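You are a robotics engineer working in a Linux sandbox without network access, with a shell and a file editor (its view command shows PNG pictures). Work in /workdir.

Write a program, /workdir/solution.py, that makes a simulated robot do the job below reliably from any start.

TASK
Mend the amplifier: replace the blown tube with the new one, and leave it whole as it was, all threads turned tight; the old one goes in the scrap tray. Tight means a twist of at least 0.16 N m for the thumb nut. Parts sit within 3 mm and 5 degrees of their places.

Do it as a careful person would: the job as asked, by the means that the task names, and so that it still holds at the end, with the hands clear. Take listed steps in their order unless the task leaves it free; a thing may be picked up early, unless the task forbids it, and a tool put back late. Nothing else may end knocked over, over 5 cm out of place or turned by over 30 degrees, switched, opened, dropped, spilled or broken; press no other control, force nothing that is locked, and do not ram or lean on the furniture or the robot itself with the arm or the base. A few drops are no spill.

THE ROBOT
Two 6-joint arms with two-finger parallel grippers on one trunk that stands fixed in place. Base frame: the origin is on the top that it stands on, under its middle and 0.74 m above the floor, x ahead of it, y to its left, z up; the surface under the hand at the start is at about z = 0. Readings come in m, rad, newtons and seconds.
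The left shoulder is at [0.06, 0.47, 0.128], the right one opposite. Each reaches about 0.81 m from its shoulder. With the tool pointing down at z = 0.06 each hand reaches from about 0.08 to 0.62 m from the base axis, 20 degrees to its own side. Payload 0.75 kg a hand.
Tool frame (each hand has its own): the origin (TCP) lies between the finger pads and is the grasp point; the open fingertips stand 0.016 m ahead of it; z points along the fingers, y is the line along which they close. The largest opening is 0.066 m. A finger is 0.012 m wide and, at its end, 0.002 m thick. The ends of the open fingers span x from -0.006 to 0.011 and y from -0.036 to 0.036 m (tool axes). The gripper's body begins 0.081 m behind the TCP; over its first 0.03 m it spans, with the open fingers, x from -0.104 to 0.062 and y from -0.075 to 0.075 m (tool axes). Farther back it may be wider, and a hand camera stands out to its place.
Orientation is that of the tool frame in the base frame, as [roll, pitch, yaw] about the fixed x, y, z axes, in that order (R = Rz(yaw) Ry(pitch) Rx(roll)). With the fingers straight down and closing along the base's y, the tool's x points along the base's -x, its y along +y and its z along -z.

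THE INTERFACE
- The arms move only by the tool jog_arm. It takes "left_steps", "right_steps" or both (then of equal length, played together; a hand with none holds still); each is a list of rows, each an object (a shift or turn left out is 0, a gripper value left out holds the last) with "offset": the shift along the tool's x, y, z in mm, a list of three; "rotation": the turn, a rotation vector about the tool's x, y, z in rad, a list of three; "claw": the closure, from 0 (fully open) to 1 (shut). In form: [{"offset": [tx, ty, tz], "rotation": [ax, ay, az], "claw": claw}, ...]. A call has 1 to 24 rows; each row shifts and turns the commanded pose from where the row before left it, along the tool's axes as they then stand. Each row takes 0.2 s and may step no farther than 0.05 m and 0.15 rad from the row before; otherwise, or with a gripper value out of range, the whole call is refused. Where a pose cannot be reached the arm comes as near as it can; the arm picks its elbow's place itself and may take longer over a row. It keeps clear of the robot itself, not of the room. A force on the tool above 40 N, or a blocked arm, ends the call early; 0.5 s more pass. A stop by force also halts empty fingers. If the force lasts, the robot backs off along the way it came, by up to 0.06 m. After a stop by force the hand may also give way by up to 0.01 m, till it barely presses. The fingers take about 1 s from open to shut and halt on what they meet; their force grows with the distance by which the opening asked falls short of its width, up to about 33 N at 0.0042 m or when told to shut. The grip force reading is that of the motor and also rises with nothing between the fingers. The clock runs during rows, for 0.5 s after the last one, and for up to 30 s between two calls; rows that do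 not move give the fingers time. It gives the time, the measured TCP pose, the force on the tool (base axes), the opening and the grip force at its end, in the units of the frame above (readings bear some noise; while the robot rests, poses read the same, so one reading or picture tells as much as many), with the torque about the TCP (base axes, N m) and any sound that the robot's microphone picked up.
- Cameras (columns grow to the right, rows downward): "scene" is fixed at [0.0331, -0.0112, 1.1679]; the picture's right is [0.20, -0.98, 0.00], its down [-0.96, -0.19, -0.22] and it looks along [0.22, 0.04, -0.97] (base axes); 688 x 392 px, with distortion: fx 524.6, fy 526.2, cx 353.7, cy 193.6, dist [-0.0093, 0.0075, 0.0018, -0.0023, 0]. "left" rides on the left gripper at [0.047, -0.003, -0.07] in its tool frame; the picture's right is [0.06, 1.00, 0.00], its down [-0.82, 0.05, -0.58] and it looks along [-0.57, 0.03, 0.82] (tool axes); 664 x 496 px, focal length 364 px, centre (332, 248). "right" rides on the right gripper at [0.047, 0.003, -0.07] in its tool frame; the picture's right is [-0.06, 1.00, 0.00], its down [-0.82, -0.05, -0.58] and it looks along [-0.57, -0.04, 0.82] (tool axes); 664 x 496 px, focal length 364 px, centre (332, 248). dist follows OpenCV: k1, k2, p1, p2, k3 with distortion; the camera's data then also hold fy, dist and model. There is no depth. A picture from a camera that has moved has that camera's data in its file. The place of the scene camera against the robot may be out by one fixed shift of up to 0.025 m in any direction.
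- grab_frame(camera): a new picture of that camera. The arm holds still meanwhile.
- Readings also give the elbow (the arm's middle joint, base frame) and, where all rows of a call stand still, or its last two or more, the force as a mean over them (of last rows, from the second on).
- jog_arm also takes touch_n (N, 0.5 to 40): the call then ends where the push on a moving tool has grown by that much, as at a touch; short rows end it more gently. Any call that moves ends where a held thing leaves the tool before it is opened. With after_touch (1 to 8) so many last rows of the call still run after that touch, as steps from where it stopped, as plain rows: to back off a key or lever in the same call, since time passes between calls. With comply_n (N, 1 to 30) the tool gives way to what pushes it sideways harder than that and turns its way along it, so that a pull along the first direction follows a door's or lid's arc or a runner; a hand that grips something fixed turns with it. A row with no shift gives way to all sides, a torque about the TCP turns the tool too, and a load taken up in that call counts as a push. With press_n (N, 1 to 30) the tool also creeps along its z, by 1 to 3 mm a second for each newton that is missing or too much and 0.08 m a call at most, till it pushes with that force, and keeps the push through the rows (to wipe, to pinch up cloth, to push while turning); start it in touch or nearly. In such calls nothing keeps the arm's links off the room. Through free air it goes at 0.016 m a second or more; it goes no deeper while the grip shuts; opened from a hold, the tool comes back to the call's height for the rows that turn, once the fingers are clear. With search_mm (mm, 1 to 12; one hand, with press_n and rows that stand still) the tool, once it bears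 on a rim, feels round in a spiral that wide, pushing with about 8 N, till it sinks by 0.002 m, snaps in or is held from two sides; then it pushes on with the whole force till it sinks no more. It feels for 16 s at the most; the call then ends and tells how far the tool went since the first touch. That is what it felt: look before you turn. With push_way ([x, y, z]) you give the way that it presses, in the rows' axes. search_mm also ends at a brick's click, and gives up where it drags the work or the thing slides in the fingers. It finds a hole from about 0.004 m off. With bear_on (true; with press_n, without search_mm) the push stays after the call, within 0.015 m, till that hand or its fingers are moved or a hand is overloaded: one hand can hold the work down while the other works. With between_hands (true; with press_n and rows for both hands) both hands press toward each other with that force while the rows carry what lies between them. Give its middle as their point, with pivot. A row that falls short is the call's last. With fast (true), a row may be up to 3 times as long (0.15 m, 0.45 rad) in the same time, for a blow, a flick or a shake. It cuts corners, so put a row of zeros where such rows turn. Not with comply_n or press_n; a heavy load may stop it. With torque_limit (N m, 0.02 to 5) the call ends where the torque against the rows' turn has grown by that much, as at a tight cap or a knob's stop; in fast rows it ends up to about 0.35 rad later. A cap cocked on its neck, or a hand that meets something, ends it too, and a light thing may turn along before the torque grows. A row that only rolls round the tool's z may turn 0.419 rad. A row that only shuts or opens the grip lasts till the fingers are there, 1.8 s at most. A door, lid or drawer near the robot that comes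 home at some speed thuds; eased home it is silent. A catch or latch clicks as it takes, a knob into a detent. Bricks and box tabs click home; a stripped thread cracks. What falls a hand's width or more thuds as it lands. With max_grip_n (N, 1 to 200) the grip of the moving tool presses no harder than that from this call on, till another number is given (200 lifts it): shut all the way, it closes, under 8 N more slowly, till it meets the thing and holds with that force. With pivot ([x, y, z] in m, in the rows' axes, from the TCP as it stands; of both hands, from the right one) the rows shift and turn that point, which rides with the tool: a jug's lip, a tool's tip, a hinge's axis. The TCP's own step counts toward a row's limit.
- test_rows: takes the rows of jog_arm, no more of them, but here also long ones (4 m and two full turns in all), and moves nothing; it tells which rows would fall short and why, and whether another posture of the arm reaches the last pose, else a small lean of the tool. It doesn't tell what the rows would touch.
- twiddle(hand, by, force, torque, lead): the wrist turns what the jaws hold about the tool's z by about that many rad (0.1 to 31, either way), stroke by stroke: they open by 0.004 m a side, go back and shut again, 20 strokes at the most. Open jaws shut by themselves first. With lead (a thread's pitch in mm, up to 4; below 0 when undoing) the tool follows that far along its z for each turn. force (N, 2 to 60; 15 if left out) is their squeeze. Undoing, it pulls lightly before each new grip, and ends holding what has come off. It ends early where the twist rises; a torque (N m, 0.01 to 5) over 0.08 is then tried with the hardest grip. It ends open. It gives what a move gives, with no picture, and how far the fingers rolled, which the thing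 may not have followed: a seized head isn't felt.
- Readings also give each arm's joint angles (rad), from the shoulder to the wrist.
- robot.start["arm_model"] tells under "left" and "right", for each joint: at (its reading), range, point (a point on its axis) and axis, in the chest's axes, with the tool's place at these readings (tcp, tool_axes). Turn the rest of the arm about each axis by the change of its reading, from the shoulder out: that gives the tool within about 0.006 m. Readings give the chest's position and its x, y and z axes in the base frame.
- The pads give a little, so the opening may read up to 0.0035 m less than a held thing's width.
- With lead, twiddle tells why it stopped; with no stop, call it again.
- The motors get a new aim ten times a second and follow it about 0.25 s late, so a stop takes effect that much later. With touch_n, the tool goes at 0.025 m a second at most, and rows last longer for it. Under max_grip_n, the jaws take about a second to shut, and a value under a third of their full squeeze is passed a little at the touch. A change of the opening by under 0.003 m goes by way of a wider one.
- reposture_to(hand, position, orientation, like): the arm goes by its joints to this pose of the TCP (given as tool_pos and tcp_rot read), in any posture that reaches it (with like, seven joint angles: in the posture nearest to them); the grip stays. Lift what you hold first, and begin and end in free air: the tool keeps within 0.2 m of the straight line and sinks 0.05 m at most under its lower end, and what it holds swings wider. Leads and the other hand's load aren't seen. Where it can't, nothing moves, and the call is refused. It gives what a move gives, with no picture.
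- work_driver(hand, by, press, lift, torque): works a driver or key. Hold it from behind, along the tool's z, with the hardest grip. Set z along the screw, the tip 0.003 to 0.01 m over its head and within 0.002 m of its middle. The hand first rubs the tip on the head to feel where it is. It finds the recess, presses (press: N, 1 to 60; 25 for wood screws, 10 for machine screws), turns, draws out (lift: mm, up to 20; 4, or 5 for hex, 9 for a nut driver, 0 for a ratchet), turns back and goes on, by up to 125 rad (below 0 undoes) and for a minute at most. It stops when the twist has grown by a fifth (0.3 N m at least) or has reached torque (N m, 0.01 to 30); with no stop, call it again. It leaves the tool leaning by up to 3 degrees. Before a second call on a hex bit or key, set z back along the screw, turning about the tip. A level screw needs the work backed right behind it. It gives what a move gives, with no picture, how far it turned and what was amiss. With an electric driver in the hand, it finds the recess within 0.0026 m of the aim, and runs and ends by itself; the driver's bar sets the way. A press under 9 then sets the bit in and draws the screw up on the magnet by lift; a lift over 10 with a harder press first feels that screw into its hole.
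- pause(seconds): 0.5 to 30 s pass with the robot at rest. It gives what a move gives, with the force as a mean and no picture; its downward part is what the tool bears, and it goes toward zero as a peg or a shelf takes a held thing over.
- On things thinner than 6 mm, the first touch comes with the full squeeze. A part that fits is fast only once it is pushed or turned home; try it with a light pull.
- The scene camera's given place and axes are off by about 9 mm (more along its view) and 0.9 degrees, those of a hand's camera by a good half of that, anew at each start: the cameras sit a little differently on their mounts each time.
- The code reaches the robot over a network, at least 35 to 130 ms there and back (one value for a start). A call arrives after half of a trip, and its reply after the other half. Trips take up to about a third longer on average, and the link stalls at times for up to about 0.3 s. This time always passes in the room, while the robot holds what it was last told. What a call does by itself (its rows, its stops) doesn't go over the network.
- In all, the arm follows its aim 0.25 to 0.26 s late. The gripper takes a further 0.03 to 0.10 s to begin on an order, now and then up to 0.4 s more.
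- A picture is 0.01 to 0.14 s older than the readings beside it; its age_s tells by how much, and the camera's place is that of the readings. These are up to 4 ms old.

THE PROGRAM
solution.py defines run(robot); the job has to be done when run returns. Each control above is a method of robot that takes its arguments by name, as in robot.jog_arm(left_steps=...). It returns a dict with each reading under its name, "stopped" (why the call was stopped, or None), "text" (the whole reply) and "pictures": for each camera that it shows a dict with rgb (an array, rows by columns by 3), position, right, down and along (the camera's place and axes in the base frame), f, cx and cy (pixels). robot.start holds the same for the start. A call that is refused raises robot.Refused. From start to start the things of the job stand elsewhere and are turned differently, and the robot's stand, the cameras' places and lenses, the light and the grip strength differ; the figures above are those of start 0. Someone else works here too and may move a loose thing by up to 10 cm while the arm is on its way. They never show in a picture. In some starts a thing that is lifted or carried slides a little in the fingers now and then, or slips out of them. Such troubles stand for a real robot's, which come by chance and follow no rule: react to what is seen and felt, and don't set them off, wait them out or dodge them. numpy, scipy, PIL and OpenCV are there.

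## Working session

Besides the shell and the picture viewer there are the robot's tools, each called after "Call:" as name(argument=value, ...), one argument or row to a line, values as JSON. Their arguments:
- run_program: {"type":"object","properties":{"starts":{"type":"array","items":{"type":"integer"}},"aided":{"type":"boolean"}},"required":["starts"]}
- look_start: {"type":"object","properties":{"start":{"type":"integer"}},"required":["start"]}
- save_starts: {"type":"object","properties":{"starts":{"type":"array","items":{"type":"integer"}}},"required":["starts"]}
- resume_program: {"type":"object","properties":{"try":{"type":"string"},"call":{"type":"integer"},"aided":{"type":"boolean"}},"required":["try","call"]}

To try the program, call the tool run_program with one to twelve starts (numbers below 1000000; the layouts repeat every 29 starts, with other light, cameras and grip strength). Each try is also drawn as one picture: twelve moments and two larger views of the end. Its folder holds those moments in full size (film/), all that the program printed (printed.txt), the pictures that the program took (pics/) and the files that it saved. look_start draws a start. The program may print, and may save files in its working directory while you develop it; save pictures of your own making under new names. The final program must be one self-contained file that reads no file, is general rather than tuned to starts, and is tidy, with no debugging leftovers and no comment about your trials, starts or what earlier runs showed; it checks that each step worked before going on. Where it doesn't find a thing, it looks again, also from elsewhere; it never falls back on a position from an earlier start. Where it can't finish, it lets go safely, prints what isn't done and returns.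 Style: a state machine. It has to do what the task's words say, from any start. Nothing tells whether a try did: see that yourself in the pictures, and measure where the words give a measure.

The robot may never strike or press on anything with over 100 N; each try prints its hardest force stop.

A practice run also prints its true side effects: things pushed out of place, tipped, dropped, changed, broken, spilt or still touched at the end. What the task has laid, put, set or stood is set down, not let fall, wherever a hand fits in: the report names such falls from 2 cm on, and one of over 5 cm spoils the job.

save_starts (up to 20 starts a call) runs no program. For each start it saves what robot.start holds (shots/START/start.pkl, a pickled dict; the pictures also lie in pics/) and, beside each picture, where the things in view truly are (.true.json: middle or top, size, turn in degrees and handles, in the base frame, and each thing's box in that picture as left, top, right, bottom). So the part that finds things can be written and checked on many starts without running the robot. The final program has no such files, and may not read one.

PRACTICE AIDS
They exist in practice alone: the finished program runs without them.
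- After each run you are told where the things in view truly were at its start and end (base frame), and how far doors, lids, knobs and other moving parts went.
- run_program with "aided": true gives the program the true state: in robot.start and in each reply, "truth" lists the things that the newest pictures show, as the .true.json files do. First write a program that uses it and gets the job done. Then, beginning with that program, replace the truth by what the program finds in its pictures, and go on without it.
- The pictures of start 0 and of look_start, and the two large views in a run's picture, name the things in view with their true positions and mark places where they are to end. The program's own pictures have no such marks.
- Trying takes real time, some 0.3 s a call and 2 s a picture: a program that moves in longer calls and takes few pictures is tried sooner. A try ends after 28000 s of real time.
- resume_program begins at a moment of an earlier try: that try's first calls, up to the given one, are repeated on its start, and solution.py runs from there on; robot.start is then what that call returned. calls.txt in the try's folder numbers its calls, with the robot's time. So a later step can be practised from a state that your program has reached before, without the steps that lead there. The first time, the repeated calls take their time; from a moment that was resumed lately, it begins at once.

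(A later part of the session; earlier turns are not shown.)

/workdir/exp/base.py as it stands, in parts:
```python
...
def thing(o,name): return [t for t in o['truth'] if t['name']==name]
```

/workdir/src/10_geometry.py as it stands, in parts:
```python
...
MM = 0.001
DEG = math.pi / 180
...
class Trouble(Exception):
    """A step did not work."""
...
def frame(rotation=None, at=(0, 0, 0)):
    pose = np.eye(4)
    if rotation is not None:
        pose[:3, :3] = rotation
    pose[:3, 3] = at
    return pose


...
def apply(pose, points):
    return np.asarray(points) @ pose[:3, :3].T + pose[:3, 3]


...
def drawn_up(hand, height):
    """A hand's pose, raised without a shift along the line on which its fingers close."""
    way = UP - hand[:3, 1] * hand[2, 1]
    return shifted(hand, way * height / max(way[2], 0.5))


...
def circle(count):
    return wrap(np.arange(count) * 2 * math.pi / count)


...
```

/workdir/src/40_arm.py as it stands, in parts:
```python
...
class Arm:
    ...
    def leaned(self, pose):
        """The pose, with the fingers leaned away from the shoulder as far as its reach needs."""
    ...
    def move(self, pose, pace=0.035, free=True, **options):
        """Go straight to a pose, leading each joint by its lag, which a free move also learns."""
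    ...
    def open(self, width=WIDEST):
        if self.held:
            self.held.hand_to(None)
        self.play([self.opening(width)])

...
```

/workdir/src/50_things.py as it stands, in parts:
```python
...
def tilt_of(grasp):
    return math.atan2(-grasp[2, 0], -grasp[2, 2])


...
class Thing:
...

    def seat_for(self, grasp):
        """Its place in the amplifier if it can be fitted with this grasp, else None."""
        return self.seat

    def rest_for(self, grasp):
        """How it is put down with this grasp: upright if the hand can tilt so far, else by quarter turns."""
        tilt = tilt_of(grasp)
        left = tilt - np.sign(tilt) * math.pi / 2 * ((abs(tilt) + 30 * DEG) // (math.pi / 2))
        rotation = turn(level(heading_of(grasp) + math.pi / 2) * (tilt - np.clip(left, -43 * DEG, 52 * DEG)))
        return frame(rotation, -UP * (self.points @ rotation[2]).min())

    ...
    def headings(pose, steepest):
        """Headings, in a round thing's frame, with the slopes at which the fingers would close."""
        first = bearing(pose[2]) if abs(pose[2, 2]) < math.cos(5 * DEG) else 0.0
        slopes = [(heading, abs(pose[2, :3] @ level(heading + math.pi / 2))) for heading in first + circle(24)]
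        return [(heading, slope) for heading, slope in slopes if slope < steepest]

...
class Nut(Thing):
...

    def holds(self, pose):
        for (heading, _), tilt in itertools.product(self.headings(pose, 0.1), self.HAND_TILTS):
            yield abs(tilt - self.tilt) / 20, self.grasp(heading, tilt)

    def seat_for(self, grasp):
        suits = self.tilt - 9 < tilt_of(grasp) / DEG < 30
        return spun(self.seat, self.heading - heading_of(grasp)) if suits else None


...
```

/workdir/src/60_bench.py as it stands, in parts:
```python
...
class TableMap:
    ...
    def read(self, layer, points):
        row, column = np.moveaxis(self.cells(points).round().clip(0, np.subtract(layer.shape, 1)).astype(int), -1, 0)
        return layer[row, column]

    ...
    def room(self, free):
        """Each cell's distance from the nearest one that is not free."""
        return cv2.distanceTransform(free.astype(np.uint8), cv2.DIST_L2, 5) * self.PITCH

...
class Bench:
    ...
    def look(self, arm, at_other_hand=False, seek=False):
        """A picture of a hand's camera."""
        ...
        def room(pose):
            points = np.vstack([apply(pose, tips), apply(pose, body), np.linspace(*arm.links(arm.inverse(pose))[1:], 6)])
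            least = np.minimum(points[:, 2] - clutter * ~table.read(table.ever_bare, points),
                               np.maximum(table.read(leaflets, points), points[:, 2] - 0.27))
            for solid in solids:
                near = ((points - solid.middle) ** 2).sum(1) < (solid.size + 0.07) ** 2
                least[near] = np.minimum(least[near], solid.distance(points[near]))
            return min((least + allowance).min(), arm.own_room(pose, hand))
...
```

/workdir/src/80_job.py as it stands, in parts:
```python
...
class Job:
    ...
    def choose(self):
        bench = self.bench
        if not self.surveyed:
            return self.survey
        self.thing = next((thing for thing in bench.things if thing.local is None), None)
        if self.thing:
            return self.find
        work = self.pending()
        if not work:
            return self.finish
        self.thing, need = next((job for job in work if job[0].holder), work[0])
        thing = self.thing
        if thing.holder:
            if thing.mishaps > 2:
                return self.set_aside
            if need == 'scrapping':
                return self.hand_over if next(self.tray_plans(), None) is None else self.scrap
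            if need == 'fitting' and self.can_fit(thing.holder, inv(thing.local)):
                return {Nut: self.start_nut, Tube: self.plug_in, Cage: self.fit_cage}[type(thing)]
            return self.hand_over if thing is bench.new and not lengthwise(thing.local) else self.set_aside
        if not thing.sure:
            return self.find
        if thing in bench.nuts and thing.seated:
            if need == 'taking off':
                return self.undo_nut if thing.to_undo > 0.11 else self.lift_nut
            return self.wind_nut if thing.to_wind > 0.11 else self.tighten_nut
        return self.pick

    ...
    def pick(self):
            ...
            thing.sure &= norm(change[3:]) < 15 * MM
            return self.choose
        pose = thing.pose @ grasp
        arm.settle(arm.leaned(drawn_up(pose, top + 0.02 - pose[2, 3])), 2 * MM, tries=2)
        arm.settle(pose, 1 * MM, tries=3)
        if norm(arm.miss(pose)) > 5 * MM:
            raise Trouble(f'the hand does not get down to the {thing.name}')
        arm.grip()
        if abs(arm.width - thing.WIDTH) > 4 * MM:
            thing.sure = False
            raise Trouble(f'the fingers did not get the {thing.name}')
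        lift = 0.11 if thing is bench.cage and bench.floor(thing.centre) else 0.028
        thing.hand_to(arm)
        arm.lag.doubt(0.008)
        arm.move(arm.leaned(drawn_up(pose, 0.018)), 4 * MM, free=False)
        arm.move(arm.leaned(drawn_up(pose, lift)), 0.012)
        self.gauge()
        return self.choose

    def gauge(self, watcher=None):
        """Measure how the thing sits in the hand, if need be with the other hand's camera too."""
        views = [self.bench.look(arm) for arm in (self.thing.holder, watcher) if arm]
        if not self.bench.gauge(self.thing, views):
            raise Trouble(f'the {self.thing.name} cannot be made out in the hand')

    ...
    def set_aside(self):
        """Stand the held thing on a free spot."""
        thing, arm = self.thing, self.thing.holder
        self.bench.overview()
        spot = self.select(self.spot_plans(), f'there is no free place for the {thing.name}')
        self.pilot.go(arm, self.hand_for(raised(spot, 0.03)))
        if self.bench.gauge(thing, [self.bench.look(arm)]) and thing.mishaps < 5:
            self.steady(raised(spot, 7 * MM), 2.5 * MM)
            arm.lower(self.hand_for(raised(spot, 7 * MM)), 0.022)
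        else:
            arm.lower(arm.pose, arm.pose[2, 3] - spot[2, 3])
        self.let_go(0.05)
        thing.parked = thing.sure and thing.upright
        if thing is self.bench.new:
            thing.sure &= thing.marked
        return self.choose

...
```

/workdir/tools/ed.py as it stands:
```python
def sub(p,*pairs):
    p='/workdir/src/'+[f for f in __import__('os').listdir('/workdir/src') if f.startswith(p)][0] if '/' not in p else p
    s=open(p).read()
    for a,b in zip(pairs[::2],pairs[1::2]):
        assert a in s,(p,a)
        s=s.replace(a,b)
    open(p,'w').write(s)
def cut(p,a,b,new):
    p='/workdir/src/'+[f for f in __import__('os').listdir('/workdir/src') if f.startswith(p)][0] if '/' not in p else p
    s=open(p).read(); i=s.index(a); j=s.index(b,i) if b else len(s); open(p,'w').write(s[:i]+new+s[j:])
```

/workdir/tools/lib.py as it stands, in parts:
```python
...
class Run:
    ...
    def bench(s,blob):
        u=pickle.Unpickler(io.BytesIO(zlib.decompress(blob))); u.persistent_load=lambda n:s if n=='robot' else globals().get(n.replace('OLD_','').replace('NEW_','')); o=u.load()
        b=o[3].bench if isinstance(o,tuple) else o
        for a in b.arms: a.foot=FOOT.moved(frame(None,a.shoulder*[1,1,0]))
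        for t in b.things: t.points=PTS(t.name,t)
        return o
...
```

```bash
cd /workdir && cat > /tmp/e6.py <<'E'
exec(open('/workdir/tools/ed.py').read())
cut('50','''    def holds(self, pose):
        for (heading, _), tilt in itertools.product(self.headings(pose, 0.1), self.HAND_TILTS):''','''    def seat_for(self, grasp):
        suits = self.tilt''','''    def stood(self, pose):
        """The upright pose that takes about the same room."""
        return frame(None, np.r_[apply(pose, self.middle)[:2], apply(pose, self.points)[:, 2].min()])

    def holds(self, pose):
        """By the rim, best so that it can be stood up; in need, any way round."""
        for (heading, _), tilt in itertools.product(self.headings(pose, 0.1), self.HAND_TILTS):
            grasp = self.grasp(heading, tilt)
            yield abs(tilt - self.tilt) / 20 + 6 * (1 - self.rest_for(grasp)[2, 2]), grasp
        for heading, tilt in itertools.product(circle(24), (15, 0, 30, -15, 45, -30)):
            grasp = inv(pose) @ self.stood(pose) @ self.grasp(heading, tilt)
            if self.askew(grasp):
                yield 40 + 2 * abs(grasp[2, 1]) + abs(tilt) / 30, grasp

    def askew(self, grasp):
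        return abs(grasp[2, 1]) > 0.1

''')
sub('50','''    def rest_for(self, grasp):''','''    def askew(self, grasp):
        """Whether the fingers will turn it in some unknown way as they close."""
        return False

    def rest_for(self, grasp):''',
"suits = self.tilt - 9 < tilt_of(grasp) / DEG < 30\n","suits = self.tilt - 9 < tilt_of(grasp) / DEG < 30 and not self.askew(grasp)\n")
sub('80',"""        if abs(arm.width - thing.WIDTH) > 4 * MM:
            thing.sure = False
            raise Trouble(f'the fingers did not get the {thing.name}')
""","""        if thing.askew(grasp):
            thing.pose, thing.sure = thing.stood(thing.pose), False
        if abs(arm.width - thing.WIDTH) > (4 if thing.sure else 12) * MM:
            thing.sure = False
            raise Trouble(f'the fingers did not get the {thing.name}')
""","""        arm.move(arm.leaned(drawn_up(pose, lift)), 0.012)
        self.gauge()
""","""        arm.move(arm.leaned(drawn_up(pose, lift)), 0.012)
        if thing.sure:
            self.gauge()
""","if thing.mishaps > 2:","if thing.mishaps > 2 or not thing.sure:",
"if self.bench.gauge(thing, [self.bench.look(arm)]) and thing.mishaps < 5:","if thing.sure and thing.mishaps < 5 and self.bench.gauge(thing, [self.bench.look(arm)]):")
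E
python3 /tmp/e6.py; time tools/fall2 nut 120
```

```text
      6 FAIL 4;     32 FAIL 7;     65 ok 1;     14 ok 2;      3 ok 3;
FAIL 7 3 L3 l amp[-12,176,8] tilt180 dir-54 4s
FAIL 7 7 L7 r amp[-28,-127,66] tilt180 dir-51 5s
FAIL 4 12 L12 l amp[69,-18,70] tilt90 dir175 no hand can get at 3s
FAIL 7 17 L17 r amp[167,-73,8] tilt180 dir154 7s
FAIL 7 20 L20 r amp[-33,-162,8] tilt180 dir56 4s
FAIL 7 21 L21 r amp[-141,14,8] tilt180 dir-1 6s
FAIL 7 22 L22 l amp[-49,176,8] tilt180 dir101 4s
FAIL 7 27 L27 l amp[-64,145,8] tilt180 dir135 3s
FAIL 7 33 L4 l amp[-44,174,8] tilt180 dir174 3s
FAIL 7 35 L6 r amp[115,-243,8] tilt180 dir125 3s
FAIL 7 44 L15 l amp[43,124,66] tilt180 dir-31 5s
FAIL 7 45 L16 l amp[3,165,8] tilt180 dir-42 5s
FAIL 4 47 L18 r amp[44,-34,66] tilt0 dir0 no hand can get at 5s
FAIL 7 51 L22 l amp[56,120,66] tilt180 dir175 6s
FAIL 7 52 L23 l amp[-49,166,8] tilt180 dir-74 16s
FAIL 7 53 L24 l amp[48,135,66] tilt180 dir112 4s
FAIL 7 55 L26 l amp[-116,228,8] tilt180 dir120 3s
FAIL 7 56 L27 r amp[-95,-247,12] tilt90 dir51 4s
FAIL 7 57 L28 r amp[66,-224,8] tilt180 dir-62 4s
FAIL 7 66 L8 r amp[-70,-30,13] tilt90 dir12 4s
FAIL 4 67 L9 r amp[-117,-270,8] tilt180 dir46 no hand can get at 3s
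FAIL 4 69 L11 l amp[152,88,10] tilt47 dir126 no hand can get at 3s
FAIL 7 70 L12 r amp[-145,-183,10] tilt47 dir-65 2s
FAIL 7 75 L17 r amp[-32,-117,71] tilt90 dir81 4s
FAIL 7 77 L19 r amp[27,-182,8] tilt180 dir14 4s
FAIL 4 78 L20 r amp[103,26,66] tilt0 dir0 no hand can get at 4s
FAIL 7 81 L23 l amp[-91,146,8] tilt180 dir-144 12s
FAIL 7 84 L26 l amp[-71,217,8] tilt180 dir57 2s
FAIL 7 87 L0 r amp[56,-124,66] tilt180 dir-47 5s
FAIL 7 92 L5 r amp[-10,-197,12] tilt90 dir41 3s
FAIL 7 97 L10 l amp[-86,141,10] tilt47 dir-87 3s
FAIL 7 100 L13 l amp[-62,262,8] tilt180 dir-173 3s
FAIL 7 105 L18 l amp[-87,131,8] tilt180 dir-23 7s
FAIL 4 110 L23 r amp[41,-82,71] tilt90 dir-2 no hand can get at 3s
FAIL 7 112 L25 r amp[-76,-209,13] tilt90 dir-14 3s
FAIL 7 116 L0 l amp[-90,93,8] tilt180 dir-70 5s
FAIL 7 118 L2 r amp[56,-210,13] tilt90 dir112 43s
FAIL 7 119 L3 r amp[-10,-167,8] tilt180 dir-39 7s
real	5m19.726s
user	9m51.633s
sys	0m4.993s
```

```bash
cd /workdir && for k in 3 7 56; do python3 tools/fall.py nut $k $((k+1)) -v | sed 's/, /,/g' | cut -c1-400; done
```

```text
FAIL 7 3 L3 l amp[-12,176,8] tilt180 dir-54 <l[177,53,14] t42 h138 >l[184,164,23] t48 h-135 <l[171,151,21] t20 h-135 >l[171,151,21] t20 h-135 <l[171,151,21] t20 h-135 >l[171,151,21] t20 h-135 <l[171,151,21] t20 h-135 >l[171,151,21] t20 h-135 <l[171,151,21] t20 h-135 >l[171,151,21] t20 h-135 <l[171,151,21] t20 h-135 >l[171,151,21] t20 h-135 <l[171,151,21] t20 h-135 4s
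FAIL 7 7 L7 r amp[-28,-127,66] tilt180 dir-51 <r[208,-260,67] t65 h-164 >r[163,-220,24] t25 h60 <r[161,-223,21] t25 h-120 >r[161,-223,21] t25 h-120 <r[161,-223,21] t25 h-120 >r[161,-223,21] t25 h-120 <r[161,-223,21] t25 h-120 >r[161,-223,21] t25 h-120 <r[161,-223,21] t25 h-120 >r[161,-223,21] t25 h-120 <r[161,-223,21] t25 h-120 >r[161,-223,21] t25 h-120 <r[161,-223,21] t25 h-120 4s
FAIL 7 56 L27 r amp[-95,-247,12] tilt90 dir51 <r[159,-318,21] t20 h51 >r[202,-274,21] t20 h-29 <r[202,-274,21] t20 h-29 >r[202,-274,21] t20 h-29 <r[202,-274,21] t20 h-29 >r[185,-284,21] t20 h-89 <r[185,-284,21] t20 h-89 >r[185,-284,21] t20 h-89 <r[185,-284,21] t20 h-89 >r[168,-256,21] t20 h151 <r[168,-256,21] t20 h151 >r[168,-256,21] t20 h151 <r[168,-256,21] t20 h151 3s
```

```bash
cd /workdir && ls && wc -l src/* && diff -r old/src_v9 src; cat tools/fall2; cat tools/fall.py
```

```text
__pycache__
exp
old
pics
runs
shots
solution.py
src
start0
tools
view
   215 src/10_geometry.py
    83 src/20_shapes.py
   296 src/30_vision.py
   307 src/40_arm.py
   304 src/50_things.py
   299 src/60_bench.py
    96 src/70_moves.py
   602 src/80_job.py
  2202 total
diff -r old/src_v9/50_things.py src/50_things.py
91a92,95
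>     def askew(self, grasp):
>         """Whether the fingers will turn it in some unknown way as they close."""
>         return False
> 
172a177,180
>     def stood(self, pose):
>         """The upright pose that takes about the same room."""
>         return frame(None, np.r_[apply(pose, self.middle)[:2], apply(pose, self.points)[:, 2].min()])
> 
173a182
>         """By the rim, best so that it can be stood up; in need, any way round."""
175c184,192
<             yield abs(tilt - self.tilt) / 20, self.grasp(heading, tilt)
---
>             grasp = self.grasp(heading, tilt)
>             yield abs(tilt - self.tilt) / 20 + 6 * (1 - self.rest_for(grasp)[2, 2]), grasp
>         for heading, tilt in itertools.product(circle(24), (15, 0, 30, -15, 45, -30)):
>             grasp = inv(pose) @ self.stood(pose) @ self.grasp(heading, tilt)
>             if self.askew(grasp):
>                 yield 40 + 2 * abs(grasp[2, 1]) + abs(tilt) / 30, grasp
> 
>     def askew(self, grasp):
>         return abs(grasp[2, 1]) > 0.1
178c195
<         suits = self.tilt - 9 < tilt_of(grasp) / DEG < 30
---
>         suits = self.tilt - 9 < tilt_of(grasp) / DEG < 30 and not self.askew(grasp)
diff -r old/src_v9/80_job.py src/80_job.py
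77c77
<             if thing.mishaps > 2:
---
>             if thing.mishaps > 2 or not thing.sure:
216c216,218
<         if abs(arm.width - thing.WIDTH) > 4 * MM:
---
>         if thing.askew(grasp):
>             thing.pose, thing.sure = thing.stood(thing.pose), False
>         if abs(arm.width - thing.WIDTH) > (4 if thing.sure else 12) * MM:
224c226,227
<         self.gauge()
---
>         if thing.sure:
>             self.gauge()
287c290
<         if self.bench.gauge(thing, [self.bench.look(arm)]) and thing.mishaps < 5:
---
>         if thing.sure and thing.mishaps < 5 and self.bench.gauge(thing, [self.bench.look(arm)]):
#!/bin/bash
cd /workdir; export OMP_NUM_THREADS=1; python3 tools/fall.py $1 0 $(($2/2)) > /tmp/f1 2>&1 & python3 tools/fall.py $1 $(($2/2)) $2 > /tmp/f2 2>&1; wait; cat /tmp/f1 /tmp/f2 > /tmp/fall_$1; cut -d' ' -f1,2 /tmp/fall_$1 | sort | uniq -c | tr '\n' ';'; echo; grep -v ^ok /tmp/fall_$1 | sed 's/, /,/g; s/ the .* thumb nut//' | cut -c1-200 | head -40
exec(open('/workdir/tools/lib.py').read())
import time,types,traceback
class R(Fake):
    class Refused(Exception): pass
    n=0
    def grab_frame(s,camera): return s.start
def play(s,rows,may_stop=False,**o):
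    job.robot.n+=1
    for r in rows:
        assert norm(r.get('offset',0))<50.01 and norm(r.get('rotation',0))<(.15 if 'offset' in r else .419),r
        if 'claw' in r: s.width=job.thing.WIDTH if r['claw']==1 else (1-r['claw'])*.066
    assert len(rows)<=24 or not o
    s.joints=s.aim.copy(); s.torque=np.array([0,0,.3*(getattr(job.thing,'turns',0)>5.5)]); s.force=np.zeros(3)
    lee=min((s.joints-s.LOWEST).min(),(s.HIGHEST-s.joints).min())
    if lee<-.05: out.append('LIMIT%.2f in %s'%(lee,job.state.__name__))
Arm.play=play; Lag.lead=lambda s,w:np.zeros(6); Arm.see_fingers=lambda s,v:True; Arm.view_of=lambda s,p:None
def lower(s,pose,depth): s.move(raised(pose,-{'start_nut':.010,'fit_cage':.016,'plug_in':.016}.get(job.state.__name__,.007))); out.append('>'+s.side[0]+ps(s.pose)) if job.state.__name__ in('set_aside','scrap') and (V or 'nut' not in job.thing.name or s.pose[2,3]<.05) else 0
Arm.lower=lower
_g=Arm.grip
def grip(s): _g(s); out.append('<'+s.side[0]+ps(s.pose)) if V or job.thing.name=='new tube' else 0
Arm.grip=grip
Bench.look=lambda b,arm,**k:types.SimpleNamespace(exact=True,pose=arm.pose@arm.mount())
_ov=Bench.overview
def ov(b,seek=False):
    if not b.sighted:
        _ov(b,True); b.new.pose=NEW; b.tray.pose=TR; v=_ov(b); b.new.local=b.tray.local=None
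        err=np.subtract(T['tube cage']['centre'][:2],b.calibration.x[:2]); b.calibration.x[:3]=*T['tube cage']['centre'][:2],0
        for n in('bare','ever_bare','paper'): setattr(b.table,n,np.roll(getattr(b.table,n),np.round(err/b.table.PITCH).astype(int),(0,1)))
        g=b.table.grid; a=g-b.amplifier[:3,3]
        b.table.bare|=(a[...,0]<.14)&(a[...,1]<.17)&(a[...,1]>-.46)&(g[...,0]>-.03)&(norm(g-[.06,-.47,0],axis=-1)>.12)
    return types.SimpleNamespace(exact=True)
Bench.overview=ov
def locate(b,th,views,within=0):
    if th.local is None: th.pose=NEW if th is b.new else TR
    if th in b.nuts and th.near_seat(.004,.01): th.local=raised(th.seat,(6-th.turns)*MM)
    return True
Job.finish=lambda s:[s.pilot.stow(a) for a in s.bench.arms] and None
Bench.locate=locate; Bench.gauge=lambda b,th,*a,**k:setattr(th,"marked",True) or True
if '-w' in sys.argv:
    _t=Pilot.travel
    def tr(s,arm,goal):
        try: _t(s,arm,goal)
        except Trouble:
            print(arm.side); why(arm,arm.pose,arm.held,load=arm.held); why(arm,goal,arm.held,load=arm.held); print('other',ps(s.bench.other(arm).pose))
            room=s.bench.clearance(arm,arm.held,load=arm.held)
            for way in list(s.ways(arm,goal,lambda p:False))[::2]:
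                J=[arm.inverse(p) for p in (arm.pose,*way)]; P=[p for a,b in zip(J,J[1:]) for p in arm.between(a,b,.02)]
                w=min(P,key=room); print('%.0f lee %.2f'%(room(w)/MM,min(arm.leeway(p,arm.PASSABLE) for p in P)),end=' '); why(arm,w,arm.held,load=arm.held)
            raise
    Pilot.travel=tr

V='-v' in sys.argv; KIND=sys.argv[1]
def rest_pose(th,xy,tilt,rng,b):
    rot=turn(level(rng.uniform(0,7))*tilt*DEG)@turn(UP*rng.uniform(0,7)); p=frame(rot,np.r_[xy,0]-rot@th.middle*[1,1,0])
    fl=b.floor(np.r_[xy,0])+4*MM*all(abs(xy-b.tray.centre[:2])<(.07,.045))
    return raised(p,fl-apply(p,th.points)[:,2].min())
for k in range(int(sys.argv[2]),int(sys.argv[3])):
    rng=np.random.default_rng(k); s=k%29
    d=pickle.load(open(f'shots/{s}/start.pkl','rb')); T={t['name']:t for t in json.load(open(f'shots/{s}/pics/000_scene.true.json'))['things']}
    n=T['new tube']; rot=turn(UP*(n['yaw']+90)*DEG)
    if n['tilt']>5: rot=turn(level({4:-96,8:0,18:20,27:15}[s]*DEG+math.pi/2)*n['tilt']*DEG)@rot
    NEW=frame(rot,n['centre']-rot[:,2]*.043); TR=flat_pose(*T['scrap tray inside']['top'][:2],0)
    job=Job(R(d)); out=[]; b=job.bench; job.step()
    for i in (3,21): b.calibration.x[i:i+6]=rng.normal(0,1.7*DEG,6)
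    for m in b.nuts: m.local=flat_pose(.04,m.seat[1,3],0,DECK); m.parked=True; m.tight=False; m.turns=0
    if KIND=='nut':
        th=b.nuts[rng.integers(2)]; src=apply(b.amplifier,th.seat[:3,3])[:2]; tilts=[0,0,180,180,47,90]; sd=[.03,.05,.09]
        done=lambda:th.parked
    else:
        while not b.cage.parked: job.step()
        th=b.old if KIND=='old' else b.new
        while th is b.new and not b.tray.contains(b.old): job.step()
        a=rng.choice([0,0,1,rng.uniform()]); src=a*b.amplifier[:2,3]+(1-a)*(b.tray if th is b.old else th).centre[:2]; tilts=[92]; sd=[.04,.07]
        done=lambda:b.tray.contains(b.old) if th is b.old else th.done
    while True:
        p=rest_pose(th,src+rng.normal(0,rng.choice(sd),2),rng.choice(tilts),rng,b); P=apply(p,th.points)
        if min(x.distance(P).min() for x in b.solids(th)+[a.foot for a in b.arms])>-.5*MM: break
    th.pose=p; th.parked=False; th.mishaps=1; out.clear(); t=time.time(); picks=0
    txt='%d L%d %s amp%s tilt%.0f dir%.0f'%(k,s,th.name[0],(apply(inv(b.amplifier),th.centre)/MM).round().astype(int).tolist(),math.acos(p[2,2].clip(-1,1))/DEG,bearing(p[:,2])/DEG)
    while job.state and not done() and picks<7 and len(job.troubles)<3:
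        picks+=job.state==job.pick; job.step()
    print('ok' if done() else 'FAIL',picks,txt,*set(job.troubles),*(out if V else []),'%.0fs'%(time.time()-t),flush=True)
if 'X' in os.environ: exec(os.environ['X'])
```

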